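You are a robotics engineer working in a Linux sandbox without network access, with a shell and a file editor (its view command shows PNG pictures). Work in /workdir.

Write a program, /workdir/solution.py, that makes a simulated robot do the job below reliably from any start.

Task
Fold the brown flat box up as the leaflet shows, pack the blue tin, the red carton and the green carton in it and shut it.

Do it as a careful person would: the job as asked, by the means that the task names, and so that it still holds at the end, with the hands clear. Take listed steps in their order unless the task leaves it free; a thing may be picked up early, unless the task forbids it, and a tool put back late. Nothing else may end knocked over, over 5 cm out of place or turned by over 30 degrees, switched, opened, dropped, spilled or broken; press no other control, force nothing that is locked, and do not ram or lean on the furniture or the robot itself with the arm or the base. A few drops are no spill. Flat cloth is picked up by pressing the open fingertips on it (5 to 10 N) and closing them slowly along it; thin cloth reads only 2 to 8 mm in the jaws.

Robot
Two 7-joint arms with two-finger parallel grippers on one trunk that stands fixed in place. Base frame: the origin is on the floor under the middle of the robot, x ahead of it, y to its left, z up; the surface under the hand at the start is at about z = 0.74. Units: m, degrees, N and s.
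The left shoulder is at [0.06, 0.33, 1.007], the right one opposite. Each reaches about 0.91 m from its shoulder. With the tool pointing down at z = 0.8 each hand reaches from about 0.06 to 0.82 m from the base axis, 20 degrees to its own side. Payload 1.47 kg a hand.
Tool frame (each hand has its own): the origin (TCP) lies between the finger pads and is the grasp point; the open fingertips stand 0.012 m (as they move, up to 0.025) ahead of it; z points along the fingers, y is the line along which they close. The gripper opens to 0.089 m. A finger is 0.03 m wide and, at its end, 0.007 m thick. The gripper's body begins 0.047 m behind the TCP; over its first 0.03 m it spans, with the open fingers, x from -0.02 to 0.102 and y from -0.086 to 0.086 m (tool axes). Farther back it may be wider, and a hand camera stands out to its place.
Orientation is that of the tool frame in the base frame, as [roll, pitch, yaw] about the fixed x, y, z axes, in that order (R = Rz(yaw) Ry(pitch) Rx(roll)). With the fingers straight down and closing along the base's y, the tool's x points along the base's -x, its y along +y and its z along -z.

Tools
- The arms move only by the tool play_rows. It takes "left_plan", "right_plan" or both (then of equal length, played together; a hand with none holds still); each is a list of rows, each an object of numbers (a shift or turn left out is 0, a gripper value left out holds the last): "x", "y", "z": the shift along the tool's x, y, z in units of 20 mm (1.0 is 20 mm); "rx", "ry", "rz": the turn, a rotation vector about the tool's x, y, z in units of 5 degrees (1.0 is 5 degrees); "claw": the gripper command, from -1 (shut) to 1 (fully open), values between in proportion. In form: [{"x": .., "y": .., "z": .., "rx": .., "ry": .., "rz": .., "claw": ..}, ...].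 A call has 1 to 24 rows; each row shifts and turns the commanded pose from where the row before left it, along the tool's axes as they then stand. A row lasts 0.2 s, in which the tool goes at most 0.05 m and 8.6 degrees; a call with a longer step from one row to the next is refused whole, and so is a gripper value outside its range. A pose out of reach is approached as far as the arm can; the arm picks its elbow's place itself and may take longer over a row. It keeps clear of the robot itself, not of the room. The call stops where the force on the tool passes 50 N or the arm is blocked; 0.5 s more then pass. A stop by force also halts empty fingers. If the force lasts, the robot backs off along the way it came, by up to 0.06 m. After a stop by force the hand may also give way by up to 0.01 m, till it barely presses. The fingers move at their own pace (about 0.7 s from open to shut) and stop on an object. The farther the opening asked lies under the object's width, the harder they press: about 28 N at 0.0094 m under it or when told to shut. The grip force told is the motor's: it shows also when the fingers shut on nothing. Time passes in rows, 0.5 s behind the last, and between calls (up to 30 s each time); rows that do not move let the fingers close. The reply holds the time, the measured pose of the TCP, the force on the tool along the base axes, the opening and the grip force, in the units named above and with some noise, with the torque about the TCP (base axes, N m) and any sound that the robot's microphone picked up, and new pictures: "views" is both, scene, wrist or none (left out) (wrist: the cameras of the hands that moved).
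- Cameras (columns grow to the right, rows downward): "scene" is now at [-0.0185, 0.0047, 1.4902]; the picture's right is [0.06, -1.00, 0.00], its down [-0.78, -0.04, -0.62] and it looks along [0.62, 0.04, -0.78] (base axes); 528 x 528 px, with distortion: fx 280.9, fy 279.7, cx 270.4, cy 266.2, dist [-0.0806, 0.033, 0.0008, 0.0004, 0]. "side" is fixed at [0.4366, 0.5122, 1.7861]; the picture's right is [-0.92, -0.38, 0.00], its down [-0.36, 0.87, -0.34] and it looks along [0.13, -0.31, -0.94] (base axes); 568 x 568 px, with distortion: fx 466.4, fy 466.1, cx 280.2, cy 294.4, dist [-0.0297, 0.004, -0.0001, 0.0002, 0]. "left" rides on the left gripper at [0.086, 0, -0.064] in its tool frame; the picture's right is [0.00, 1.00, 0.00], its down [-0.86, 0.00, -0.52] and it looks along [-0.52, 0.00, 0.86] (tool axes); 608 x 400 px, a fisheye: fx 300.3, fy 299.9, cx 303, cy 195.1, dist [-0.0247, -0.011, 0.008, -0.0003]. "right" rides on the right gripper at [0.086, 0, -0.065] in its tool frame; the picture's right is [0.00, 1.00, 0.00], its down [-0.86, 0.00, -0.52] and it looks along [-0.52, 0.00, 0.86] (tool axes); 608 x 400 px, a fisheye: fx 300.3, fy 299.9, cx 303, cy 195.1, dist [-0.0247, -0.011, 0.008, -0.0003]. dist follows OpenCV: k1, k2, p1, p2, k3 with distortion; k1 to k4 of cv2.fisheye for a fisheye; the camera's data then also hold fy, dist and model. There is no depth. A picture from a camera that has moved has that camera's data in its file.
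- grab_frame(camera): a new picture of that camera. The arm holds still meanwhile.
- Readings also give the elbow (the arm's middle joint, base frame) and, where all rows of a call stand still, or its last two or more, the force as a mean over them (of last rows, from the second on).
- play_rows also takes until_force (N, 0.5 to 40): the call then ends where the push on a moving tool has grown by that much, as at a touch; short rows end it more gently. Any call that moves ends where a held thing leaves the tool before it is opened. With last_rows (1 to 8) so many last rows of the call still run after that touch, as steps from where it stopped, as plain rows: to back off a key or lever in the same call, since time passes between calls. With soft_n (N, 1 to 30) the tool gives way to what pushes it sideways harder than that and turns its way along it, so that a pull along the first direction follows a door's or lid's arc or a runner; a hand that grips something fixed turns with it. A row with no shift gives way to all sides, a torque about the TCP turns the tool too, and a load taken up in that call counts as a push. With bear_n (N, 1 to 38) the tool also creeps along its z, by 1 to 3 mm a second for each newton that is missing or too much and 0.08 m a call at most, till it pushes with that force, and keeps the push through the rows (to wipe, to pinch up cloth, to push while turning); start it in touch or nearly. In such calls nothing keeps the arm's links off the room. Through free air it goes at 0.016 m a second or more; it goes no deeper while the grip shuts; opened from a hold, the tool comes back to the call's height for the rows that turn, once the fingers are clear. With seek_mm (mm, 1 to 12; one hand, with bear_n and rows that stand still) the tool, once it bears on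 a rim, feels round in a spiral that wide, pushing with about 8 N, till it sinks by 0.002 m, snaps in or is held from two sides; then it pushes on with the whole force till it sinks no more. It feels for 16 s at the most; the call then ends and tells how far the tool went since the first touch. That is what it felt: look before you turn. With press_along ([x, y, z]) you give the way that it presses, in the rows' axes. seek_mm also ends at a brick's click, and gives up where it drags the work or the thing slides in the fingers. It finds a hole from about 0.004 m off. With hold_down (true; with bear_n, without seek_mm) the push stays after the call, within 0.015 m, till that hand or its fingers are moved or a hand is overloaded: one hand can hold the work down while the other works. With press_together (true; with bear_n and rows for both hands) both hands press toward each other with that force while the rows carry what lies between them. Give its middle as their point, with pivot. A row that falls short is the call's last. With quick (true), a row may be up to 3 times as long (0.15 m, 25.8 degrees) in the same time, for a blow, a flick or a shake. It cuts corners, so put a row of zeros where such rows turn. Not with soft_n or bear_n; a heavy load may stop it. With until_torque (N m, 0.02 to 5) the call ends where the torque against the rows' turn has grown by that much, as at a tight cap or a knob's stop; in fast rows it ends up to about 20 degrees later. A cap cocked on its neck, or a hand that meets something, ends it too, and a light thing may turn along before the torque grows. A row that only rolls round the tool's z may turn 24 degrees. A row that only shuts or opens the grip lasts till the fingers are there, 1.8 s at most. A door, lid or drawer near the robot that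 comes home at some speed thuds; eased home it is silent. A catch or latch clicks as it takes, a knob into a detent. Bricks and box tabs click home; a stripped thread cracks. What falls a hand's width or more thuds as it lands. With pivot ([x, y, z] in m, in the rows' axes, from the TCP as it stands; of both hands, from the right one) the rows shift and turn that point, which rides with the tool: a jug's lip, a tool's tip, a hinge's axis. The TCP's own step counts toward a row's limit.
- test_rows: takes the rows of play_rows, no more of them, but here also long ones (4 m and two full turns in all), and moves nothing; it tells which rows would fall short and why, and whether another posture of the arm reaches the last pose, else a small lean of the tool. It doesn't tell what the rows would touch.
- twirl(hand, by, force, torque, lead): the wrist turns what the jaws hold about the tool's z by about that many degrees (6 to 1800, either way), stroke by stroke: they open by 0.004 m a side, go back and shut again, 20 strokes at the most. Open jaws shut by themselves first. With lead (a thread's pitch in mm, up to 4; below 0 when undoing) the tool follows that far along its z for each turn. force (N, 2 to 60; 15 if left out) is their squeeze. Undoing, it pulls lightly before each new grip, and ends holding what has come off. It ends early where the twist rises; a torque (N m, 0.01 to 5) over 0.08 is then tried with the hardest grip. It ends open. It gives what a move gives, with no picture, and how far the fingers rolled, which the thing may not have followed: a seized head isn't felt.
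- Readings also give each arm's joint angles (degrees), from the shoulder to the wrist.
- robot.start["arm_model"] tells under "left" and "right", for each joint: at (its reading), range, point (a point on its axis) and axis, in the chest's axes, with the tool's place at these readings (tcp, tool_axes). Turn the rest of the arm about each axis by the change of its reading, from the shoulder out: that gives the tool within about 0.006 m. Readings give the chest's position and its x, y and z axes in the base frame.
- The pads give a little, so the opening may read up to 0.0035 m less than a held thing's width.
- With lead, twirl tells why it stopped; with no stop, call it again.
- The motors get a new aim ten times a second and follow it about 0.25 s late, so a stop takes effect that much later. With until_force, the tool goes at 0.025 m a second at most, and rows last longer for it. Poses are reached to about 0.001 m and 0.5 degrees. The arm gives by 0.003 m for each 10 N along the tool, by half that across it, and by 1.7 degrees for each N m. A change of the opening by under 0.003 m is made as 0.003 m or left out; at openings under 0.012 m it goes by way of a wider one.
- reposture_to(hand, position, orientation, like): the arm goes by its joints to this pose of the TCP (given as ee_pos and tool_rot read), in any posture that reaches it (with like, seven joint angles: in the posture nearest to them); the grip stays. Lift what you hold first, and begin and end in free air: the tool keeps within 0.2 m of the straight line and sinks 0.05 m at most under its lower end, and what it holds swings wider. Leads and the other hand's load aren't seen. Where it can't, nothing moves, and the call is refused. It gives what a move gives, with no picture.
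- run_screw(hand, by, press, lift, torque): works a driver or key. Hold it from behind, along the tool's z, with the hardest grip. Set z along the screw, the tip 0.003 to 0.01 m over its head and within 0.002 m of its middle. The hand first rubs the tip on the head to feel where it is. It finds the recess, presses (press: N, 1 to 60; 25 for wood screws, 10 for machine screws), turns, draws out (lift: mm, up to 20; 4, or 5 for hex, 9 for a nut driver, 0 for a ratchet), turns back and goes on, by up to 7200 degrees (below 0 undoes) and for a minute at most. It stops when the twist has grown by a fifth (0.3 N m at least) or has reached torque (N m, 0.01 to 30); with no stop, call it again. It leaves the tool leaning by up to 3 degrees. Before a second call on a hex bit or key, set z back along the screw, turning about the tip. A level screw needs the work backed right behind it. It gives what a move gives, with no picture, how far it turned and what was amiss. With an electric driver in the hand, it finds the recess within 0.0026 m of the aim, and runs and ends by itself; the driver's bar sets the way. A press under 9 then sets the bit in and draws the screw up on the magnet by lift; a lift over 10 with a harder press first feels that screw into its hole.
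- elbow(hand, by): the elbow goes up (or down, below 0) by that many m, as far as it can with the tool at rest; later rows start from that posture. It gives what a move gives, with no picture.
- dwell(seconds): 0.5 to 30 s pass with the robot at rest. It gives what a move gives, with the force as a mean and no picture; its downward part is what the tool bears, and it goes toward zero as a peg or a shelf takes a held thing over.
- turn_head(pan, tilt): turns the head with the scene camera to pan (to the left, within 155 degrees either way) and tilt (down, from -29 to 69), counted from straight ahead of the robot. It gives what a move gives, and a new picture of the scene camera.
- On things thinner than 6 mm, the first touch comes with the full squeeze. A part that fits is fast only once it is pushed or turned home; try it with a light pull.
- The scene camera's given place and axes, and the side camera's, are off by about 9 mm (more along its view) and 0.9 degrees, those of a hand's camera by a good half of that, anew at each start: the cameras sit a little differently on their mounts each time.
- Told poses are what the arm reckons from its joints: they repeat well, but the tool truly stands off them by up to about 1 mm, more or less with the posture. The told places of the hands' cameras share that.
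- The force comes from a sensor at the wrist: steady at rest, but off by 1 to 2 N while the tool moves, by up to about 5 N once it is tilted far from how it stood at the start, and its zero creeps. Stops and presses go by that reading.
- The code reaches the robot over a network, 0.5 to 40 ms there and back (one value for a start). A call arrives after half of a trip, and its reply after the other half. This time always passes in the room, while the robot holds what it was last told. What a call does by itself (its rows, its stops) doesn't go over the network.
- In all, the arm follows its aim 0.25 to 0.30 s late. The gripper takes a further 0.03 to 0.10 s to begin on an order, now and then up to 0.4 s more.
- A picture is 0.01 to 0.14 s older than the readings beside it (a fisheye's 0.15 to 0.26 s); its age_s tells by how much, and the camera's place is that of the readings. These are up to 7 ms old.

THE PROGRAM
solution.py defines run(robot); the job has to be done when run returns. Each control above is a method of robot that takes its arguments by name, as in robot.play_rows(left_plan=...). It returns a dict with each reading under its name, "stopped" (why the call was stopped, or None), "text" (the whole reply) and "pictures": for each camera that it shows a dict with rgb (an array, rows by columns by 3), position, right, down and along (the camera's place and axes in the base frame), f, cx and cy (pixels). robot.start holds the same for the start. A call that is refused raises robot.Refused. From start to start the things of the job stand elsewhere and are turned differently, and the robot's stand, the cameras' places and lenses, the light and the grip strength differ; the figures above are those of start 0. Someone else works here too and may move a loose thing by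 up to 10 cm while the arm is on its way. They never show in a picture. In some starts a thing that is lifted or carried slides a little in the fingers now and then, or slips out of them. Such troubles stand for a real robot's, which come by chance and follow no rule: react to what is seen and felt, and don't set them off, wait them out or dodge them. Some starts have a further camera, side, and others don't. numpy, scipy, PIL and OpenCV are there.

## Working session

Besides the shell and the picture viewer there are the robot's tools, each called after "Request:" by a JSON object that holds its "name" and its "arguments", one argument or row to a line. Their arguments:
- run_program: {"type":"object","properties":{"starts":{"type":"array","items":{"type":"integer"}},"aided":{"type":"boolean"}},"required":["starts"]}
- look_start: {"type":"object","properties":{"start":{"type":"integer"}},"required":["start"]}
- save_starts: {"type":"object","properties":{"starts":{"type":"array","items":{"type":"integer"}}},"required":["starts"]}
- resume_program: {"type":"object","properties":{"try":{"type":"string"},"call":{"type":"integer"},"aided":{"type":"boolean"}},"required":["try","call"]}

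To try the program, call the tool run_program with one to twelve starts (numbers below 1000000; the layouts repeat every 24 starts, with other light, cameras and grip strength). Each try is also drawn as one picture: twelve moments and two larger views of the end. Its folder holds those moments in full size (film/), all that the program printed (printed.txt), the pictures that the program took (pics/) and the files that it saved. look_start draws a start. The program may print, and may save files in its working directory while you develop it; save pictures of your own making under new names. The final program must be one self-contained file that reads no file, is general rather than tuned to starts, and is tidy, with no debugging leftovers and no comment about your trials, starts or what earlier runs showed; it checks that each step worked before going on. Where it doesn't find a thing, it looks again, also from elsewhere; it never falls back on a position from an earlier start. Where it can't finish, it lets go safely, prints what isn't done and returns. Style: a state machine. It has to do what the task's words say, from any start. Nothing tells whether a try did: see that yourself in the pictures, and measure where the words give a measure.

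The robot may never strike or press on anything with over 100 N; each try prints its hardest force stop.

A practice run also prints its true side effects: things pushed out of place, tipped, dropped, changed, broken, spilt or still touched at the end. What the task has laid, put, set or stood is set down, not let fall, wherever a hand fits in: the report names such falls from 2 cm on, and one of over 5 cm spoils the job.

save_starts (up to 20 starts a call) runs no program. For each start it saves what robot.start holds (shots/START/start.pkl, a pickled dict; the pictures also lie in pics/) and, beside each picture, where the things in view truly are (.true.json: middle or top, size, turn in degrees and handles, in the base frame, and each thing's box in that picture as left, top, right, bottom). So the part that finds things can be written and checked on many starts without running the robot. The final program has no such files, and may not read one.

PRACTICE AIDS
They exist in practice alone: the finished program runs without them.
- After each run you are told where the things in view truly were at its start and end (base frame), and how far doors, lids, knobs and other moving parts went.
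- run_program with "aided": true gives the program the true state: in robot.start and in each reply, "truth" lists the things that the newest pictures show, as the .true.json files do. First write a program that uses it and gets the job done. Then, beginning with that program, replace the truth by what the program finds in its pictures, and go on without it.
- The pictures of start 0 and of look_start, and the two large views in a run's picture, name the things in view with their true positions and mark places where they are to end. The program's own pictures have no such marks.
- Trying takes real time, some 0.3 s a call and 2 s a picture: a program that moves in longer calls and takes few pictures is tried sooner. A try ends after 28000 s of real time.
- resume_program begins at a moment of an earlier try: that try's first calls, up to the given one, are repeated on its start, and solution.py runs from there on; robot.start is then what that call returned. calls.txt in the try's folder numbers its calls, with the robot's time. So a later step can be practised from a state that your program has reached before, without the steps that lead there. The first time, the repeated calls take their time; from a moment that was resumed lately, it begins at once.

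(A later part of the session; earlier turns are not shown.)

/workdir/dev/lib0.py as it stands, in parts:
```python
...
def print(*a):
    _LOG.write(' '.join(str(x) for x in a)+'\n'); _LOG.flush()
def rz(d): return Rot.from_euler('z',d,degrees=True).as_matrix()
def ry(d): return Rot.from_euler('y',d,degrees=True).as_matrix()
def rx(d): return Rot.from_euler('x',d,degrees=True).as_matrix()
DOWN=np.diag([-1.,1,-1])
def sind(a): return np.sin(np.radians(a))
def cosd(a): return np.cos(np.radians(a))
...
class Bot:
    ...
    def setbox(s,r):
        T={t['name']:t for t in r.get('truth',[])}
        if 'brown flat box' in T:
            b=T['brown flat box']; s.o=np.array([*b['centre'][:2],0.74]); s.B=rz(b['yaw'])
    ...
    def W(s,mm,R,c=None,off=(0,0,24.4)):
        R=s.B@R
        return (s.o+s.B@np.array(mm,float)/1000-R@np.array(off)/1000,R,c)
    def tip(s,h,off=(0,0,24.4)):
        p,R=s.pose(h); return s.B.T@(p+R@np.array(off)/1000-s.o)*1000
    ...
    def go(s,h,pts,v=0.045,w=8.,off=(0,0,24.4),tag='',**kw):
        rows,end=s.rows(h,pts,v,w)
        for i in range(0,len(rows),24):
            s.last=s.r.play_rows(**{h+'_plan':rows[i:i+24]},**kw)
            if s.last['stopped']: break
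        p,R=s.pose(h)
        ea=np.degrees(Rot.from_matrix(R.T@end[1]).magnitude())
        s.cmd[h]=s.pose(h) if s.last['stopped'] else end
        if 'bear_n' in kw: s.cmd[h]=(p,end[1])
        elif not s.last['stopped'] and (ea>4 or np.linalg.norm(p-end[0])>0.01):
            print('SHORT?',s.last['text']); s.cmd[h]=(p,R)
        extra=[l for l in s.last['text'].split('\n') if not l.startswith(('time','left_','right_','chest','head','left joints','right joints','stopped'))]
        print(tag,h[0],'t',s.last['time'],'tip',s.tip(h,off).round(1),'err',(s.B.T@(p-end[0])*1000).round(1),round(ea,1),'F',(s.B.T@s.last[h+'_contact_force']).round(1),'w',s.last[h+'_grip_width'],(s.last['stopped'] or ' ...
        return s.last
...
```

```bash
cd /workdir; ./L 008; ./L 009
```

```text
 l t 1.8 tip [-175.3   30.6   59.7] err [-0.3  0.6 -0.3] 0.1 F [-0.3  0.1 -0.2] w 0.0   |  box [0, 0, 1] 0.0 0
 r t 5.0 tip [  0.3 -64.8  11.2] err [0.3 0.2 1.2] 0.1 F [0.2 0.  0. ] w 0.0   |  box [0, 0, 1] 0.0 0
SHORT? time: 6.5
left_ee_pos: [0.2735, 0.2411, 0.8248]
left_tool_rot: [180.0, -0.1, -180.0]
left_contact_force: [-0.1, -0.1, 0.0]
left_torque: [0.01, -0.03, 0.0]
left_grip_width: 0.0
left_gripper_force: 20.4
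left_joint angles: [33.8, -36.9, -14.9, 174.0, -13.1, 42.8, -148.5]
left_elbow: [-0.045, 0.417, 1.2722]
right_ee_pos: [0.4512, 0.1484, 0.7675]
right_tool_rot: [179.7, 0.2, -180.0]
right_contact_force: [-6.4, -8.3, 24.1]
right_torque: [-0.21, 0.16, 0.03]
right_grip_width: 0.0
right_gripper_force: 22.1
right_joint angles: [52.4, 42.4, -2.1, 90.2, 2.1, 47.2, -130.6]
right_elbow: [0.206, -0.1437, 1.188]
right joints allow a turn about the tool's z of: [340.0, -70.0]
chest position: [-0.0003, -0.0003, 1.007]
chest axes: [[1.0, 0.0, 0.0005], [0.0, 1.0, 0.0003], [-0.0005, -0.0003, 1.0]]
head pan, tilt: [0.7, 57.3]
 r t 6.5 tip [  2.3 -62.5   3.1] err [ 2.2  2.4 17.1] 0.4 F [-6.4 -8.3 24.1] w 0.0   |  box [1, 2, 1] 0.0 0
== narrow
 l t 8.1 tip [-153.4   50.     0.7] err [-0.4  0.   0.1] 0.1 F [-0.1 -0.1  0.2] w 0.0   |  box [0, 0, 1] 0.0 0
 l t 9.6 tip [-145.7   51.5    0.2] err [-5.9  1.4 -0.2] 0.9 F [-11.4   2.4   7.4] w 0.0   |  box [3, 1, 1] 0.0 0
arc2 l t 10.6 tip [-145.2   51.7    0.2] err [-5.4  1.6 -1.5] 0.9 F [-9.3  1.9  3.3] w 0.0   |  box [4, 1, 1] -1.0 0
arc4 l t 11.6 tip [-144.6   51.3    1.2] err [-4.9  1.2 -1.9] 0.9 F [-6.9  3.6 -0.2] w 0.0   | LS=1.3 box [4, 1, 1] -1.0 0
arc6 l t 12.5 tip [-144.4   51.7    2.2] err [-4.8  1.6 -2.2] 0.9 F [-6.7  1.6 -0.3] w 0.0   | LS=2.5 box [4, 1, 1] -1.0 0
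arc9 l t 13.5 tip [-143.9   51.4    4.1] err [-4.6  1.3 -2.2] 0.9 F [-6.3  1.4 -1.3] w 0.0   | LS=4.6 box [4, 1, 1] -1.0 0
arc13 l t 14.4 tip [-143.2   51.6    7.1] err [-4.4  1.5 -1.8] 0.8 F [-6.2  1.2 -1.9] w 0.0   | LS=7.6 box [5, 1, 1] -1.0 0
arc18 l t 15.4 tip [-137.7   50.3   12.5] err [-0.1  0.3  0.2] 0.1 F [0.  0.  0.1] w 0.0   |  box [5, 1, 1] -1.0 0
arc25 l t 16.3 tip [-135.9   50.    16.7] err [0. 0. 0.] 0.0 F [-0.1 -0.1  0.1] w 0.0   |  box [5, 1, 1] -1.0 0
arc35 l t 17.3 tip [-132.4   50.1   22.5] err [0.2 0.1 0.1] 0.1 F [-0.1 -0.1  0. ] w 0.0   |  box [5, 1, 1] -1.0 0
rel l t 18.0 tip [-147.2   50.4   22.9] err [0.2 0.3 0.4] 0.0 F [0.3 0.1 0.3] w 0.0   |  box [5, 1, 1] -1.0 0
 l t 2.0 tip [-174.9   29.6   59.8] err [ 0.1 -0.4 -0.2] 0.1 F [ 0.1  0.4 -0.4] w 0.0   |  box [0, 0, 1] 0.0 0
 r t 4.9 tip [ -0.1 -65.   10.2] err [-0.1  0.   0.2] 0.1 F [ 0.2  0.1 -0.1] w 0.0   |  box [0, 0, 1] 0.0 0
SHORT? time: 6.5
left_ee_pos: [0.2494, 0.2265, 0.8244]
left_tool_rot: [179.9, 0.0, 179.9]
left_contact_force: [0.0, -0.1, -0.1]
left_torque: [0.0, 0.0, 0.01]
left_grip_width: 0.0
left_gripper_force: 19.1
left_joint angles: [36.2, -41.9, -10.7, 176.9, -10.1, 45.1, -144.7]
left_elbow: [-0.0611, 0.4312, 1.2601]
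right_ee_pos: [0.4263, 0.1338, 0.767]
right_tool_rot: [179.7, 0.0, 180.0]
right_contact_force: [-8.8, -8.9, 28.5]
right_torque: [-0.26, 0.21, 0.03]
right_grip_width: 0.0
right_gripper_force: 21.9
right_joint angles: [81.5, 44.7, -36.0, 96.7, 33.2, 49.5, -148.7]
right_elbow: [0.1249, -0.1011, 1.186]
right joints allow a turn about the tool's z of: [340.0, -80.0]
chest position: [-0.0004, -0.0004, 1.007]
chest axes: [[1.0, 0.0, 0.0006], [0.0, 1.0, 0.0003], [-0.0006, -0.0003, 1.0]]
head pan, tilt: [6.5, 62.3]
 r t 6.5 tip [  1.3 -63.1   2.6] err [ 1.3  1.8 16.6] 0.3 F [-8.8 -8.9 28.5] w 0.0   |  box [1, 1, 1] 0.0 0
== pad
 l t 10.2 tip [-153.    49.1    0.5] err [ 0.1 -1.   1.4] 0.2 F [-0.3 -0.5  3.6] w 0.0888   |  box [1, 1, 1] 0.0 0
 l t 11.8 tip [-147.5   50.9    0.3] err [-7.8 -0.3  0.8] 1.7 F [-16.4  -0.9  13. ] w 0.0892   |  box [2, 1, 1] 0.0 0
arc3 l t 12.8 tip [-146.8   51.1    0.4] err [-7.3  0.  -1. ] 1.5 F [-13.9   1.3   7.3] w 0.0892   |  box [3, 1, 1] 0.0 0
arc5 l t 13.7 tip [-146.7   51.3    0.5] err [-7.3  0.2 -2. ] 1.4 F [-11.6   0.5   3.2] w 0.0892   |  box [3, 1, 1] 0.0 0
arc7 l t 14.7 tip [-145.2   52.     0.8] err [-6.   1.  -2.8] 1.3 F [-8.4  2.1 -2.5] w 0.0888   |  box [4, 2, 1] 0.0 0
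arc10 l t 15.6 tip [-145.2   51.9    1.3] err [-6.3  0.9 -4.3] 1.3 F [-6.9  2.2 -5.6] w 0.0888   | LS=1.1 box [4, 2, 1] 0.0 0
arc13 l t 16.6 tip [-144.1   52.2    3. ] err [-5.6  1.  -4.6] 1.8 F [-6.   1.9 -7.1] w 0.0888   |  box [4, 2, 1] 0.0 0
arc18 l t 17.5 tip [-143.9   53.     5.3] err [-6.3  1.6 -5.5] 2.1 F [-6.2  2.  -9.2] w 0.0888   |  box [4, 2, 1] 0.0 0
SHORT? time: 18.5
left_ee_pos: [0.3261, 0.2497, 0.7626]
left_tool_rot: [-177.2, 1.9, -91.4]
left_contact_force: [-6.4, 2.5, -11.4]
left_torque: [0.98, -0.48, -0.67]
left_grip_width: 0.0888
left_gripper_force: 0.1
left_joint angles: [11.7, -8.7, 5.9, 169.5, -5.9, 17.0, -68.3]
left_elbow: [0.066, 0.3228, 1.305]
right_ee_pos: [0.4317, 0.1354, 0.7676]
right_tool_rot: [178.4, -1.9, -179.8]
right_contact_force: [3.3, -2.0, 24.2]
right_torque: [0.28, 1.55, 0.19]
right_grip_width: 0.0
right_gripper_force: 22.5
right_joint angles: [78.9, 44.9, -34.6, 95.0, 34.5, 51.0, -150.7]
right_elbow: [0.1351, -0.1031, 1.1839]
left joints allow a turn about the tool's z of: [110.0, -280.0]
chest position: [-0.0002, -0.0001, 1.0071]
chest axes: [[1.0, 0.0, 0.0003], [0.0, 1.0, 0.0], [-0.0003, 0.0, 1.0]]
head pan, tilt: [6.5, 62.3]
arc25 l t 18.5 tip [-143.7   53.2    8.3] err [-7.8  1.7 -6.9] 2.4 F [ -6.4   2.5 -11.4] w 0.0888   |  box [4, 2, 1] 0.0 0
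arc35 l t 19.4 tip [-137.8   52.2   15.7] err [-5.2  0.8 -5. ] 2.0 F [-12.    2.6 -18.6] w 0.0888   |  box [5, 1, 1] 0.0 0
SHORT? time: 20.3
left_ee_pos: [0.3249, 0.2482, 0.7777]
left_tool_rot: [-176.4, -1.2, -89.2]
left_contact_force: [0.0, -0.4, -0.4]
left_torque: [0.06, 0.01, 0.01]
left_grip_width: 0.0888
left_gripper_force: 0.1
left_joint angles: [15.0, -13.9, 2.7, 170.9, 2.1, 19.2, -73.5]
left_elbow: [0.04, 0.333, 1.304]
right_ee_pos: [0.4339, 0.1338, 0.7671]
right_tool_rot: [179.3, 0.7, 179.6]
right_contact_force: [3.5, -4.4, 24.5]
right_torque: [-0.15, 0.11, 0.01]
right_grip_width: 0.0
right_gripper_force: 21.9
right_joint angles: [81.0, 45.0, -36.1, 96.3, 33.3, 48.9, -148.8]
right_elbow: [0.1281, -0.101, 1.184]
left joints allow a turn about the tool's z of: [150.0, -280.0]
chest position: [-0.0002, -0.0003, 1.0071]
chest axes: [[1.0, 0.0, 0.0002], [0.0, 1.0, 0.0002], [-0.0002, -0.0002, 1.0]]
head pan, tilt: [6.5, 62.3]
rel l t 20.3 tip [-144.7   49.3   22.8] err [ 7.9 -2.   7.6] 1.6 F [ 0.  -0.4 -0.4] w 0.0888   |  box [6, 1, 1] 0.0 0
 l t 1.8 tip [-175.3   30.6   59.7] err [-0.3  0.6 -0.3] 0.1 F [-0.3  0.1 -0.2] w 0.0   |  box [0, 0, 1] 0.0 0
 r t 5.0 tip [  0.3 -64.8  11.2] err [0.3 0.2 1.2] 0.1 F [0.2 0.  0. ] w 0.0   |  box [0, 0, 1] 0.0 0
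SHORT? time: 6.5
left_ee_pos: [0.2735, 0.2411, 0.8248]
left_tool_rot: [180.0, -0.1, -180.0]
left_contact_force: [-0.1, -0.1, 0.0]
left_torque: [0.01, -0.03, 0.0]
left_grip_width: 0.0
left_gripper_force: 20.4
left_joint angles: [33.8, -36.9, -14.9, 174.0, -13.1, 42.8, -148.5]
left_elbow: [-0.045, 0.417, 1.2722]
right_ee_pos: [0.4512, 0.1484, 0.7675]
right_tool_rot: [179.7, 0.2, -180.0]
right_contact_force: [-6.4, -8.3, 24.1]
right_torque: [-0.21, 0.16, 0.03]
right_grip_width: 0.0
right_gripper_force: 22.1
right_joint angles: [52.4, 42.4, -2.1, 90.2, 2.1, 47.2, -130.6]
right_elbow: [0.206, -0.1437, 1.188]
right joints allow a turn about the tool's z of: [340.0, -70.0]
chest position: [-0.0003, -0.0003, 1.007]
chest axes: [[1.0, 0.0, 0.0005], [0.0, 1.0, 0.0003], [-0.0005, -0.0003, 1.0]]
head pan, tilt: [0.7, 57.3]
 r t 6.5 tip [  2.3 -62.5   3.1] err [ 2.2  2.4 17.1] 0.4 F [-6.4 -8.3 24.1] w 0.0   |  box [1, 2, 1] 0.0 0
== narrow
 l t 8.1 tip [-153.4   50.     0.7] err [-0.4  0.   0.1] 0.1 F [-0.1 -0.1  0.2] w 0.0   |  box [0, 0, 1] 0.0 0
 l t 9.6 tip [-145.7   51.5    0.2] err [-5.9  1.4 -0.2] 0.9 F [-11.4   2.4   7.4] w 0.0   |  box [3, 1, 1] 0.0 0
arc2 l t 10.6 tip [-145.2   51.7    0.2] err [-5.4  1.6 -1.5] 0.9 F [-9.3  1.9  3.3] w 0.0   |  box [4, 1, 1] -1.0 0
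arc4 l t 11.6 tip [-144.6   51.3    1.2] err [-4.9  1.2 -1.9] 0.9 F [-6.9  3.6 -0.2] w 0.0   | LS=1.3 box [4, 1, 1] -1.0 0
arc6 l t 12.5 tip [-144.4   51.7    2.2] err [-4.8  1.6 -2.2] 0.9 F [-6.7  1.6 -0.3] w 0.0   | LS=2.5 box [4, 1, 1] -1.0 0
arc9 l t 13.5 tip [-143.9   51.4    4.1] err [-4.6  1.3 -2.2] 0.9 F [-6.3  1.4 -1.3] w 0.0   | LS=4.6 box [4, 1, 1] -1.0 0
arc13 l t 14.4 tip [-143.2   51.6    7.1] err [-4.4  1.5 -1.8] 0.8 F [-6.2  1.2 -1.9] w 0.0   | LS=7.6 box [5, 1, 1] -1.0 0
arc18 l t 15.4 tip [-137.7   50.3   12.5] err [-0.1  0.3  0.2] 0.1 F [0.  0.  0.1] w 0.0   |  box [5, 1, 1] -1.0 0
arc25 l t 16.3 tip [-135.9   50.    16.7] err [0. 0. 0.] 0.0 F [-0.1 -0.1  0.1] w 0.0   |  box [5, 1, 1] -1.0 0
arc35 l t 17.3 tip [-132.4   50.1   22.5] err [0.2 0.1 0.1] 0.1 F [-0.1 -0.1  0. ] w 0.0   |  box [5, 1, 1] -1.0 0
rel l t 18.0 tip [-147.2   50.4   22.9] err [0.2 0.3 0.4] 0.0 F [0.3 0.1 0.3] w 0.0   |  box [5, 1, 1] -1.0 0
 l t 1.8 tip [-175.3   30.6   59.7] err [-0.3  0.6 -0.3] 0.1 F [-0.3  0.1 -0.2] w 0.0   |  box [0, 0, 1] 0.0 0
 r t 5.2 tip [ 49.9 -49.7  11.1] err [-0.1  0.3  1.1] 0.1 F [0.1 0.1 0. ] w 0.0   |  box [0, 0, 1] 0.0 0
 r t 6.5 tip [ 52.3 -48.5   3.7] err [2.3 1.4 7.7] 0.2 F [-1.8 -2.4  9.7] w 0.0   |  box [0, 1, 1] 0.0 0
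== narrow
 l t 8.1 tip [-153.1   30.7    1. ] err [-0.1  0.7  0. ] 0.1 F [-0.1  0.   0.2] w 0.0   |  box [1, 0, 1] 0.0 0
 l t 9.2 tip [-147.7   31.6    0.2] err [-3.   1.5 -0.7] 0.5 F [-4.4  0.5  1.1] w 0.0   |  box [2, 0, 1] 0.0 0
arc3 l t 10.4 tip [-147.6   31.6    1.8] err [-2.9  1.5 -1.3] 0.6 F [-3.6  1.4 -0.9] w 0.0   | LS=2.1 box [2, 0, 1] 0.0 0
arc8 l t 11.7 tip [-144.    30.3    6.8] err [ 0.1  0.3 -0.2] 0.1 F [-0.3  0.1 -0.1] w 0.0   | LS=1.1 box [2, 1, 1] 0.0 0
arc20 l t 12.9 tip [-142.4   30.2   15.6] err [-0.5  0.2 -0.1] 0.1 F [ 0.  -0.1  0.1] w 0.0   | LS=1.1 box [2, 1, 1] 0.0 0
rel l t 13.6 tip [-157.9   30.9   15. ] err [-0.5  0.7 -0.6] 0.0 F [-0.1  0.1  0.2] w 0.0   | LS=1.1 box [2, 1, 1] 0.0 0
flat l t 15.0 tip [-140.1   29.7    3.1] err [-0.1 -0.3  0.6] 0.1 F [0.1 0.1 1.5] w 0.0   |  box [2, 1, 1] 0.0 0
 l t 15.7 tip [-160.3   30.5   29.6] err [-0.3  0.5 -0.4] 0.1 F [-0.2 -0.1 -0.2] w 0.0   |  box [2, 1, 1] 0.0 0
== outer
 l t 19.5 tip [-153.2   29.4    1.5] err [-0.2 -0.5  0.5] 0.3 F [0.1 0.1 0.1] w 0.0   |  box [0, 0, 1] 0.0 0
 l t 20.6 tip [-147.2   30.2    2.5] err [-0.6  0.3  1.5] 0.4 F [-2.6 -0.7  4.4] w 0.0   |  box [0, 0, 1] 0.0 0
arc3 l t 21.8 tip [-146.5   30.4    3.1] err [-0.1  0.5 -0.3] 0.3 F [0.1 0.1 0.4] w 0.0   |  box [0, 0, 1] 0.0 0
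arc8 l t 22.9 tip [-146.    30.1    7.6] err [0.1 0.2 0.3] 0.4 F [-0.3  0.2  0.1] w 0.0   |  box [0, 0, 1] 0.0 0
arc20 l t 24.1 tip [-143.2   30.2   16.5] err [0.6 0.3 0.1] 0.3 F [-0.2  0.3  0. ] w 0.0   |  box [0, 0, 1] 0.0 0
rel l t 24.8 tip [-158.3   29.8   16.5] err [-0.1 -0.3  0. ] 0.3 F [0.1 0.2 0.1] w 0.0   |  box [0, 0, 1] 0.0 0
flat l t 26.2 tip [-139.7   30.3    3. ] err [0.4 0.4 0.5] 0.3 F [0.2 1.  2.3] w 0.0   |  box [0, 0, 1] 0.0 0
 l t 26.9 tip [-160.7   30.    29.9] err [-0.7  0.1 -0.1] 0.3 F [-0.1  0.   0. ] w 0.0   |  box [0, 0, 1] 0.0 0
== outer
 l t 28.5 tip [-153.3   30.5    0.6] err [-0.3  0.6 -0.4] 0.3 F [-0.1  0.1  0.2] w 0.0   |  box [0, 0, 1] 0.0 0
 l t 29.9 tip [-144.2   29.3    2.7] err [-0.6 -0.6  1.7] 0.4 F [-3.9  0.2  6.9] w 0.0   |  box [0, 0, 1] 0.0 0
arc3 l t 31.0 tip [-143.9   29.8    3. ] err [-0.5 -0.1 -0.2] 0.3 F [0.  0.1 0.1] w 0.0   |  box [0, 0, 1] 0.0 0
arc8 l t 32.1 tip [-143.3   30.     6.6] err [-0.2  0.1 -0.2] 0.3 F [-0.1  0.3  0. ] w 0.0   |  box [0, 0, 1] 0.0 0
arc20 l t 33.3 tip [-140.8   29.8   15. ] err [ 0.2 -0.1 -0.4] 0.3 F [-0.1  0.1  0. ] w 0.0   |  box [0, 0, 1] 0.0 0
rel l t 34.0 tip [-156.1   29.7   14.2] err [-0.3  0.  -0.8] 0.3 F [-0.1  0.3  0. ] w 0.0   |  box [0, 0, 1] 0.0 0
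flat l t 35.4 tip [-139.7   29.5    3. ] err [ 0.3 -0.4  0.5] 0.2 F [-0.3 -0.2  2.7] w 0.0   |  box [0, 0, 1] 0.0 0
 l t 36.1 tip [-160.4   29.6   29.1] err [-0.4 -0.3 -0.9] 0.3 F [-0.1  0.  -0.1] w 0.0   |  box [0, 0, 1] 0.0 0
== pad
 l t 37.9 tip [-152.9   29.8    1. ] err [ 0.1 -0.1 -0.2] 0.1 F [-0.2  0.   0.3] w 0.0889   |  box [0, 0, 1] 0.0 0
 l t 39.1 tip [-147.4   29.8    2.8] err [-0.8 -0.1  1.3] 0.4 F [-2.7  0.1  4.6] w 0.0889   |  box [0, 0, 1] 0.0 0
arc3 l t 40.2 tip [-146.8   29.6    3.5] err [-0.4 -0.3 -0.2] 0.2 F [-0.4  0.2  0.8] w 0.0889   |  box [0, 0, 1] 0.0 0
arc8 l t 41.5 tip [-146.    29.6    6.9] err [ 0.1 -0.3 -0.7] 0.2 F [-0.8 -0.3 -0.6] w 0.0889   |  box [0, 0, 1] 0.0 0
arc20 l t 42.6 tip [-144.2   29.7   16.6] err [-0.4 -0.2 -0. ] 0.1 F [ 0.1 -0.1  0.1] w 0.0889   |  box [0, 0, 1] 0.0 0
rel l t 43.4 tip [-158.6   29.4   17. ] err [ 0.6 -0.2  0.5] 0.2 F [ 0.1 -0.1  0. ] w 0.0889   |  box [0, 0, 1] 0.0 0
flat l t 44.8 tip [-139.8   29.8    3.2] err [ 0.3 -0.1  0.6] 0.2 F [-0.6 -0.6  2.6] w 0.0889   |  box [0, 0, 1] 0.0 0
 l t 45.7 tip [-160.3   29.7   29.2] err [-0.3 -0.2 -0.7] 0.2 F [ 0.   0.1 -0.1] w 0.0889   |  box [0, 0, 1] 0.0 0
== pad
 l t 47.2 tip [-153.1   29.9    1.6] err [-0.1  0.   0.4] 0.1 F [0.  0.  0.1] w 0.0889   |  box [0, 0, 1] 0.0 0
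 l t 48.6 tip [-145.4   29.7    3. ] err [-1.7 -0.2  1.4] 0.6 F [-3.4 -0.2  5.4] w 0.0892   |  box [0, 0, 1] 0.0 0
arc3 l t 49.7 tip [-143.1   29.4    3.4] err [ 0.3 -0.5 -0.1] 0.2 F [ 0.5 -0.2  1.3] w 0.0889   |  box [0, 0, 1] 0.0 0
arc8 l t 50.9 tip [-142.7   29.6    7. ] err [ 0.4 -0.3 -0.1] 0.2 F [-0.1 -0.1  0.1] w 0.0889   |  box [0, 0, 1] 0.0 0
arc20 l t 52.0 tip [-140.4   29.7   15.8] err [ 0.6 -0.2  0.2] 0.2 F [-0.1 -0.1  0.1] w 0.0889   |  box [0, 0, 1] 0.0 0
rel l t 52.8 tip [-155.3   29.5   15.9] err [ 0.1 -0.1  0.1] 0.1 F [ 0.2 -0.1  0. ] w 0.0889   |  box [0, 0, 1] 0.0 0
flat l t 54.1 tip [-139.6   29.8    3.3] err [ 0.4 -0.1  0.7] 0.2 F [0.8 0.6 2.1] w 0.0889   |  box [0, 0, 1] 0.0 0
 l t 54.9 tip [-160.3   30.1   29.5] err [-0.3  0.1 -0.4] 0.1 F [0.1 0.3 0.2] w 0.0889   |  box [0, 0, 1] 0.0 0
 l t 2.0 tip [-174.9   29.6   59.8] err [ 0.1 -0.4 -0.2] 0.1 F [ 0.1  0.4 -0.4] w 0.0   |  box [0, 0, 1] 0.0 0
 r t 4.9 tip [ -0.1 -65.   10.2] err [-0.1  0.   0.2] 0.1 F [ 0.2  0.1 -0.1] w 0.0   |  box [0, 0, 1] 0.0 0
SHORT? time: 6.5
left_ee_pos: [0.2494, 0.2265, 0.8244]
left_tool_rot: [179.9, 0.0, 179.9]
left_contact_force: [0.0, -0.1, -0.1]
left_torque: [0.0, 0.0, 0.01]
left_grip_width: 0.0
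left_gripper_force: 19.1
left_joint angles: [36.2, -41.9, -10.7, 176.9, -10.1, 45.1, -144.7]
left_elbow: [-0.0611, 0.4312, 1.2601]
right_ee_pos: [0.4263, 0.1338, 0.767]
right_tool_rot: [179.7, 0.0, 180.0]
right_contact_force: [-8.8, -8.9, 28.5]
right_torque: [-0.26, 0.21, 0.03]
right_grip_width: 0.0
right_gripper_force: 21.9
right_joint angles: [81.5, 44.7, -36.0, 96.7, 33.2, 49.5, -148.7]
right_elbow: [0.1249, -0.1011, 1.186]
right joints allow a turn about the tool's z of: [340.0, -80.0]
chest position: [-0.0004, -0.0004, 1.007]
chest axes: [[1.0, 0.0, 0.0006], [0.0, 1.0, 0.0003], [-0.0006, -0.0003, 1.0]]
head pan, tilt: [6.5, 62.3]
 r t 6.5 tip [  1.3 -63.1   2.6] err [ 1.3  1.8 16.6] 0.3 F [-8.8 -8.9 28.5] w 0.0   |  box [1, 1, 1] 0.0 0
== pad
 l t 10.2 tip [-153.    49.1    0.5] err [ 0.1 -1.   1.4] 0.2 F [-0.3 -0.5  3.6] w 0.0888   |  box [1, 1, 1] 0.0 0
 l t 11.8 tip [-147.5   50.9    0.3] err [-7.8 -0.3  0.8] 1.7 F [-16.4  -0.9  13. ] w 0.0892   |  box [2, 1, 1] 0.0 0
arc3 l t 12.8 tip [-146.8   51.1    0.4] err [-7.3  0.  -1. ] 1.5 F [-13.9   1.3   7.3] w 0.0892   |  box [3, 1, 1] 0.0 0
arc5 l t 13.7 tip [-146.7   51.3    0.5] err [-7.3  0.2 -2. ] 1.4 F [-11.6   0.5   3.2] w 0.0892   |  box [3, 1, 1] 0.0 0
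arc7 l t 14.7 tip [-145.2   52.     0.8] err [-6.   1.  -2.8] 1.3 F [-8.4  2.1 -2.5] w 0.0888   |  box [4, 2, 1] 0.0 0
arc10 l t 15.6 tip [-145.2   51.9    1.3] err [-6.3  0.9 -4.3] 1.3 F [-6.9  2.2 -5.6] w 0.0888   | LS=1.1 box [4, 2, 1] 0.0 0
arc13 l t 16.6 tip [-144.1   52.2    3. ] err [-5.6  1.  -4.6] 1.8 F [-6.   1.9 -7.1] w 0.0888   |  box [4, 2, 1] 0.0 0
arc18 l t 17.5 tip [-143.9   53.     5.3] err [-6.3  1.6 -5.5] 2.1 F [-6.2  2.  -9.2] w 0.0888   |  box [4, 2, 1] 0.0 0
SHORT? time: 18.5
left_ee_pos: [0.3261, 0.2497, 0.7626]
left_tool_rot: [-177.2, 1.9, -91.4]
left_contact_force: [-6.4, 2.5, -11.4]
left_torque: [0.98, -0.48, -0.67]
left_grip_width: 0.0888
left_gripper_force: 0.1
left_joint angles: [11.7, -8.7, 5.9, 169.5, -5.9, 17.0, -68.3]
left_elbow: [0.066, 0.3228, 1.305]
right_ee_pos: [0.4317, 0.1354, 0.7676]
right_tool_rot: [178.4, -1.9, -179.8]
right_contact_force: [3.3, -2.0, 24.2]
right_torque: [0.28, 1.55, 0.19]
right_grip_width: 0.0
right_gripper_force: 22.5
right_joint angles: [78.9, 44.9, -34.6, 95.0, 34.5, 51.0, -150.7]
right_elbow: [0.1351, -0.1031, 1.1839]
left joints allow a turn about the tool's z of: [110.0, -280.0]
chest position: [-0.0002, -0.0001, 1.0071]
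chest axes: [[1.0, 0.0, 0.0003], [0.0, 1.0, 0.0], [-0.0003, 0.0, 1.0]]
head pan, tilt: [6.5, 62.3]
arc25 l t 18.5 tip [-143.7   53.2    8.3] err [-7.8  1.7 -6.9] 2.4 F [ -6.4   2.5 -11.4] w 0.0888   |  box [4, 2, 1] 0.0 0
arc35 l t 19.4 tip [-137.8   52.2   15.7] err [-5.2  0.8 -5. ] 2.0 F [-12.    2.6 -18.6] w 0.0888   |  box [5, 1, 1] 0.0 0
SHORT? time: 20.3
left_ee_pos: [0.3249, 0.2482, 0.7777]
left_tool_rot: [-176.4, -1.2, -89.2]
left_contact_force: [0.0, -0.4, -0.4]
left_torque: [0.06, 0.01, 0.01]
left_grip_width: 0.0888
left_gripper_force: 0.1
left_joint angles: [15.0, -13.9, 2.7, 170.9, 2.1, 19.2, -73.5]
left_elbow: [0.04, 0.333, 1.304]
right_ee_pos: [0.4339, 0.1338, 0.7671]
right_tool_rot: [179.3, 0.7, 179.6]
right_contact_force: [3.5, -4.4, 24.5]
right_torque: [-0.15, 0.11, 0.01]
right_grip_width: 0.0
right_gripper_force: 21.9
right_joint angles: [81.0, 45.0, -36.1, 96.3, 33.3, 48.9, -148.8]
right_elbow: [0.1281, -0.101, 1.184]
left joints allow a turn about the tool's z of: [150.0, -280.0]
chest position: [-0.0002, -0.0003, 1.0071]
chest axes: [[1.0, 0.0, 0.0002], [0.0, 1.0, 0.0002], [-0.0002, -0.0002, 1.0]]
head pan, tilt: [6.5, 62.3]
rel l t 20.3 tip [-144.7   49.3   22.8] err [ 7.9 -2.   7.6] 1.6 F [ 0.  -0.4 -0.4] w 0.0888   |  box [6, 1, 1] 0.0 0
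 l t 1.8 tip [-175.3   30.6   59.7] err [-0.3  0.6 -0.3] 0.1 F [-0.3  0.1 -0.2] w 0.0   |  box [0, 0, 1] 0.0 0
 r t 4.5 tip [ 29.6 -40.1  13.8] err [-0.4  0.  -0.1] 0.2 F [-0.1 -0.2 -0.2] w 0.0   |  box [0, 0, 1] 0.0 0
 r t 6.1 tip [ 30.7 -40.1   6.1] err [ 0.7  0.  11.2] 0.2 F [ 0.3 -0.1  0.3] w 0.0 row 5 (right hand): changed by as much a  |  box [0, 0, 1] 0.0 0
 r t 6.9 tip [ 31.2 -39.2   4.9] err [0.4 0.7 6.6] 0.7 F [-2.  -3.   9.9] w 0.0   |  box [0, 1, 1] 0.0 0
 l t 7.8 tip [-155.4   30.8    5.9] err [-0.3  0.8  0. ] 0.2 F [ 0.1 -0.3  0.3] w 0.0   |  box [0, 1, 1] 0.0 0
 l t 8.6 tip [-155.7   30.6    1.7] err [-0.7  0.6  0.4] 0.1 F [-0.2  0.   0.2] w 0.0   |  box [0, 1, 1] 0.0 0
 l t 9.3 tip [-151.3   30.3    1.6] err [-0.3  0.3  0.3] 0.1 F [ 0.6 -0.2  0.5] w 0.0   |  box [0, 1, 1] 0.0 0
 l t 10.1 tip [-150.2   30.3    1.2] err [-0.7  0.3 -0.1] 0.1 F [-0.2 -0.1  0. ] w 0.0   |  box [1, 1, 1] 0.0 0
 l t 10.8 tip [-148.6   30.1    1.2] err [-0.6  0.1 -0.1] 0.1 F [-0.6 -0.2  0.2] w 0.0   |  box [1, 1, 1] 0.0 0
 l t 11.6 tip [-148.4   30.6    1. ] err [-1.8  0.6 -0.2] 0.3 F [-3.   0.1  0.7] w 0.0   |  box [1, 1, 1] 0.0 0
arc4 l t 12.7 tip [-148.    30.8    3.9] err [-1.5  0.8 -0.4] 0.2 F [-2.8  0.   0.1] w 0.0   | LS=2 box [1, 1, 1] 0.0 0
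arc10 l t 13.9 tip [-146.4   30.     9.1] err [-0.6  0.  -0. ] 0.0 F [-0.2  0.  -0.2] w 0.0   | LS=1 box [1, 2, 1] 0.0 0
arc20 l t 15.0 tip [-144.5   30.4   16.9] err [-0.7  0.4  0.2] 0.0 F [ 0.   0.  -0.1] w 0.0   | LS=1 box [1, 2, 1] 0.0 0
arc30 l t 16.2 tip [-140.7   30.5   23.9] err [-0.2  0.5  0.1] 0.1 F [-0.2  0.1 -0.2] w 0.0   | LS=1 box [1, 2, 1] 0.0 0
pic left LS=1 box [1, 2, 1] 0.0 0
rel l t 16.9 tip [-155.6   30.7   24.1] err [0.1 0.2 0.2] 0.1 F [0.3 0.  0.2] w 0.0   | LS=1 box [1, 2, 1] 0.0 0
LS=1 box [1, 2, 1] 0.0 0ls: cannot access '/workdir/runs/009_*': No such file or directory
```

```bash
cd /workdir; cat > L <<'E'
#!/bin/bash
# show the logs of the newest run (all its starts); args: run prefix (or -), grep pattern
N=$1; if [ -z "$N" ] || [ "$N" = - ]; then N=$(ls /workdir/runs | tail -1 | cut -d_ -f1); fi
for D in /workdir/runs/${N}*; do [ -d $D ] || continue; echo "## $D"; F=$(find $D -name log.txt); [ -n "$F" ] && grep -E "${2:-.}" $F | cut -c1-250; done
E
python3 - <<'E'
s=open('/workdir/dev/lib0.py').read()
s=s.replace("elif not s.last['stopped'] and (ea>4 or np.linalg.norm(p-end[0])>0.01):\n            print('SHORT?',s.last['text']); s.cmd[h]=(p,R)","elif not s.last['stopped'] and (ea>5 or np.linalg.norm(p-end[0])>0.025):\n            print('SHORT?',s.last[h+'_joint angles'],[k for k in s.last if not k.startswith(('left','right','chest'))]); s.cmd[h]=(p,R)")
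s+='''
    def roll(s,h,yaw):
        p,R=s.cmd[h]; n=int(np.ceil(abs(yaw)/20))
        return s.go(h,[(p,rz(yaw*(i+1)/n)@R,-1) for i in range(n)])
    def press(s,h,xy,R,force):
        s.go(h,[s.W([*xy,40],R,-1),s.W([*xy,12],R)])
        s.go(h,[s.W([*xy,-5],R)],v=0.003,until_force=3)
        t=s.tip(h); c=t-[0,0,force*0.3]
        for i in range(3):
            s.go(h,[s.W(c,R)],v=0.004); F=s.B.T@s.last[h+'_contact_force']
            c=c+np.array([F[0]*0.45,F[1]*0.45,(F[2]-force)*0.55])
        s.go(h,[s.W(c,R)],v=0.004)
'''
open('/workdir/dev/lib0.py','w').write(s)
E
cat > dev/p6.py <<'E'
def run(robot):
    b=Bot(robot); W=b.W
    var=0 if b.o[0]>0.44 else 1
    b.roll('right',-160)
    Rr=rx(20)@rz(-160)@DOWN
    b.go('left',[W([-195,30,100],DOWN,-1)])
    b.go('right',[W([0,-15,150],Rr)])
    b.press('right',[0,-15],Rr,30)
    def trial(name,R,c,o,pre,z0,rise,Y=20):
        print('==',name)
        b.setbox(b.last)
        b.go('left',[W([-195,Y,100],R,c,off=o),W([-160,Y,30],R,c,off=o),W([-153,Y,8],R,off=o),W([-153,Y,z0],R,off=o),W([-153,Y,z0],R,off=o)],off=o)
        def arc(a): return W([-101.5-(48-pre)*cosd(a),Y,z0+48*sind(a)*(1-pre/96)],R,off=o)
        b.go('left',[arc(0)],v=0.003,off=o)
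        a0=0
        for a in rise:
            b.go('left',[arc(x) for x in np.linspace(a0,a,3)[1:]],off=o,tag=f'arc{a}'); a0=a
        t=b.tip('left',o)
        b.go('left',[W(t+[-25,0,0],R,off=o)],off=o,tag='rel')
    if var==0: trial('narrow',DOWN,-1,(-15,0,24.4),14,0.8,(5,10,15,20,25,30,40,50,60))
    else: trial('pad',ry(-3)@rz(90)@DOWN,1,(0,44.5,12.1),9,0.0,(5,10,15,20,25,30,40))
E
sed -i 's/Rr=rx(20)@rz(-160)/Rr=ry(20)@rx(20)@rz(-160)/' dev/p6.py
cat dev/lib0.py dev/p6.py > solution.py
```

```text
(no output)
```

Request:
{"name": "run_program", "arguments": {
  "starts": [16,17],
  "aided": true
}}

```text
start 16: the program ran to its end; ended at 30 s after 21 calls; force stops 0; side effects: parcel is still touched; picture: runs/009_start16/film.png
truly, at the start (base frame, m): brown flat box middle [0.449, 0.211, 0.741], turned 0.0 degrees; blue tin middle [0.43, -0.228, 0.755], turned -11.0 degrees; brown flat box inside top [0.449, 0.213, 0.743], turned 0.0 degrees; red carton middle [0.449, -0.146, 0.756], turned -16.0 degrees; green carton middle [0.467, -0.07, 0.755], turned -16.0 degrees; goods board middle [0.448, -0.152, 0.743], turned -13.0 degrees; brown flat box left side middle [0.323, 0.211, 0.741], turned to 0.0 degrees (shut 90.0, open 0.0); brown flat box front wall middle [0.449, 0.105, 0.741], turned to -0.0 degrees (shut 90.0, open 0.0); brown flat box back wall middle [0.449, 0.317, 0.741], turned to -0.0 degrees (shut 90.0, open 0.0); brown flat box wall top middle [0.449, 0.078, 0.741], turned to -0.0 degrees (shut 90.0, open 0.0); brown flat box left front ear middle [0.323, 0.104, 0.741], turned to -0.0 degrees (shut 90.0, open 0.0); brown flat box left back ear middle [0.324, 0.316, 0.741], turned to 0.0 degrees (shut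 90.0, open 0.0); brown flat box inner wall middle [0.449, 0.051, 0.741], turned to 0.0 degrees (shut 90.0, open 0.0); brown flat box right side middle [0.575, 0.211, 0.741], turned to 0.0 degrees (shut 90.0, open 0.0); brown flat box right front ear middle [0.574, 0.103, 0.741], turned to -0.0 degrees (shut 90.0, open 0.0); brown flat box right back ear middle [0.574, 0.316, 0.741], turned to 0.0 degrees (shut 90.0, open 0.0)
truly, at the end (base frame, m): brown flat box middle [0.456, 0.212, 0.741], turned -1.0 degrees; blue tin middle [0.43, -0.228, 0.755], turned -11.0 degrees; brown flat box inside top [0.456, 0.214, 0.743], turned -1.0 degrees; red carton middle [0.449, -0.146, 0.756], turned -16.0 degrees; green carton middle [0.467, -0.07, 0.755], turned -16.0 degrees; brown flat box left side middle [0.332, 0.215, 0.75], turned to 21.5 degrees (shut 90.0, open 0.0); brown flat box front wall middle [0.454, 0.107, 0.742], turned to 0.0 degrees (shut 90.0, open 0.0); brown flat box left back ear middle [0.334, 0.32, 0.75], turned to 0.3 degrees (shut 90.0, open 0.0); brown flat box wall top middle [0.453, 0.079, 0.742], turned to -0.0 degrees (shut 90.0, open 0.0); brown flat box right side middle [0.581, 0.21, 0.742], turned to 0.1 degrees (shut 90.0, open 0.0); brown flat box back wall middle [0.457, 0.318, 0.741], turned to 0.1 degrees (shut 90.0, open 0.0); brown flat box inner wall middle [0.453, 0.052, 0.742], turned to -0.0 degrees (shut 90.0, open 0.0); brown flat box left front ear middle [0.33, 0.107, 0.75], turned to 0.1 degrees (shut 90.0, open 0.0); brown flat box right front ear middle [0.579, 0.103, 0.742], turned to 0.0 degrees (shut 90.0, open 0.0); brown flat box right back ear middle [0.583, 0.315, 0.742], turned to 0.2 degrees (shut 90.0, open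 0.0); brown flat box left lid wing middle [0.344, 0.424, 0.742], turned to 0.0 degrees (shut 90.0, open 0.0)
truly, parts that move: brown flat box left side turns from 90 (shut) to 0 (open) degrees: 0 at the start, 0 to 52.1 on the way, 21.5 at the end; brown flat box front wall turns from 90 (shut) to 0 (open) degrees: -0 at the start, -0 to -0 on the way, 0 at the end; brown flat box back wall turns from 90 (shut) to 0 (open) degrees: -0 at the start, -0 to 0.1 on the way, 0.1 at the end; brown flat box wall top turns from 90 (shut) to 0 (open) degrees: -0 at the start, -0 to -0 on the way, -0 at the end; brown flat box left front ear turns from 90 (shut) to 0 (open) degrees: -0 at the start, -0 to 0.1 on the way, 0.1 at the end; brown flat box left back ear turns from 90 (shut) to 0 (open) degrees: 0 at the start, 0 to 0.3 on the way, 0.3 at the end; brown flat box inner wall turns from 90 (shut) to 0 (open) degrees: 0 at the start, 0 to 0 on the way, -0 at the end; brown flat box right side turns from 90 (shut) to 0 (open) degrees: 0 at the start, 0 to 0.1 on the way, 0.1 at the end

start 17: the program ran to its end; ended at 31 s after 19 calls; force stops 0; side effects: parcel is still touched; picture: runs/009_start17/film.png
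truly, at the start (base frame, m): brown flat box middle [0.425, 0.197, 0.741], turned 0.0 degrees; blue tin middle [0.257, -0.141, 0.755], turned -79.0 degrees; brown flat box inside top [0.425, 0.199, 0.743], turned 0.0 degrees; red carton middle [0.34, -0.128, 0.756], turned -84.0 degrees; green carton middle [0.417, -0.115, 0.755], turned -84.0 degrees; brown flat box back wall middle [0.424, 0.303, 0.741], turned to -0.0 degrees (shut 90.0, open 0.0); brown flat box left side middle [0.299, 0.197, 0.741], turned to 0.0 degrees (shut 90.0, open 0.0); brown flat box front wall middle [0.425, 0.091, 0.741], turned to -0.0 degrees (shut 90.0, open 0.0); goods board middle [0.334, -0.128, 0.743], turned -81.0 degrees; brown flat box right side middle [0.551, 0.198, 0.741], turned to 0.0 degrees (shut 90.0, open 0.0); brown flat box wall top middle [0.426, 0.064, 0.741], turned to -0.0 degrees (shut 90.0, open 0.0); brown flat box left back ear middle [0.299, 0.302, 0.741], turned to 0.0 degrees (shut 90.0, open 0.0); brown flat box left front ear middle [0.3, 0.089, 0.741], turned to -0.0 degrees (shut 90.0, open 0.0); brown flat box right back ear middle [0.55, 0.303, 0.741], turned to 0.0 degrees (shut 90.0, open 0.0); box leaflet middle [0.691, 0.187, 0.873], turned -99.0 degrees; brown flat box inner wall middle [0.426, 0.037, 0.741], turned to -0.0 degrees (shut 90.0, open 0.0)
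truly, at the end (base frame, m): brown flat box middle [0.428, 0.199, 0.741], turned 0.0 degrees; blue tin middle [0.257, -0.141, 0.755], turned -79.0 degrees; brown flat box inside top [0.428, 0.2, 0.743], turned 0.0 degrees; red carton middle [0.34, -0.128, 0.756], turned -84.0 degrees; green carton middle [0.417, -0.115, 0.755], turned -84.0 degrees; brown flat box left side middle [0.303, 0.199, 0.745], turned to 9.4 degrees (shut 90.0, open 0.0); brown flat box front wall middle [0.428, 0.093, 0.741], turned to 0.0 degrees (shut 90.0, open 0.0); brown flat box left back ear middle [0.303, 0.304, 0.745], turned to 0.1 degrees (shut 90.0, open 0.0); brown flat box wall top middle [0.427, 0.066, 0.742], turned to -0.0 degrees (shut 90.0, open 0.0); brown flat box right side middle [0.554, 0.198, 0.741], turned to 0.1 degrees (shut 90.0, open 0.0); brown flat box back wall middle [0.429, 0.304, 0.741], turned to 0.1 degrees (shut 90.0, open 0.0); brown flat box left front ear middle [0.302, 0.092, 0.745], turned to 0.0 degrees (shut 90.0, open 0.0); brown flat box inner wall middle [0.427, 0.039, 0.742], turned to -0.0 degrees (shut 90.0, open 0.0); brown flat box right front ear middle [0.553, 0.091, 0.742], turned to 0.0 degrees (shut 90.0, open 0.0); brown flat box right back ear middle [0.554, 0.303, 0.742], turned to 0.1 degrees (shut 90.0, open 0.0); brown flat box left lid wing middle [0.314, 0.409, 0.742], turned to -0.0 degrees (shut 90.0, open 0.0)
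truly, parts that move: brown flat box back wall turns from 90 (shut) to 0 (open) degrees: -0 at the start, -0 to 0.1 on the way, 0.1 at the end; brown flat box left side turns from 90 (shut) to 0 (open) degrees: 0 at the start, 0 to 31.2 on the way, 9.4 at the end; brown flat box front wall turns from 90 (shut) to 0 (open) degrees: -0 at the start, -0 to -0 on the way, 0 at the end; brown flat box right side turns from 90 (shut) to 0 (open) degrees: 0 at the start, 0 to 0.1 on the way, 0.1 at the end; brown flat box wall top turns from 90 (shut) to 0 (open) degrees: -0 at the start, -0 to -0 on the way, -0 at the end; brown flat box left back ear turns from 90 (shut) to 0 (open) degrees: 0 at the start, 0 to 0.1 on the way, 0.1 at the end; brown flat box left front ear turns from 90 (shut) to 0 (open) degrees: -0 at the start, -0 to -0 on the way, 0 at the end; brown flat box right back ear turns from 90 (shut) to 0 (open) degrees: 0 at the start, 0 to 0.1 on the way, 0.1 at the end
```

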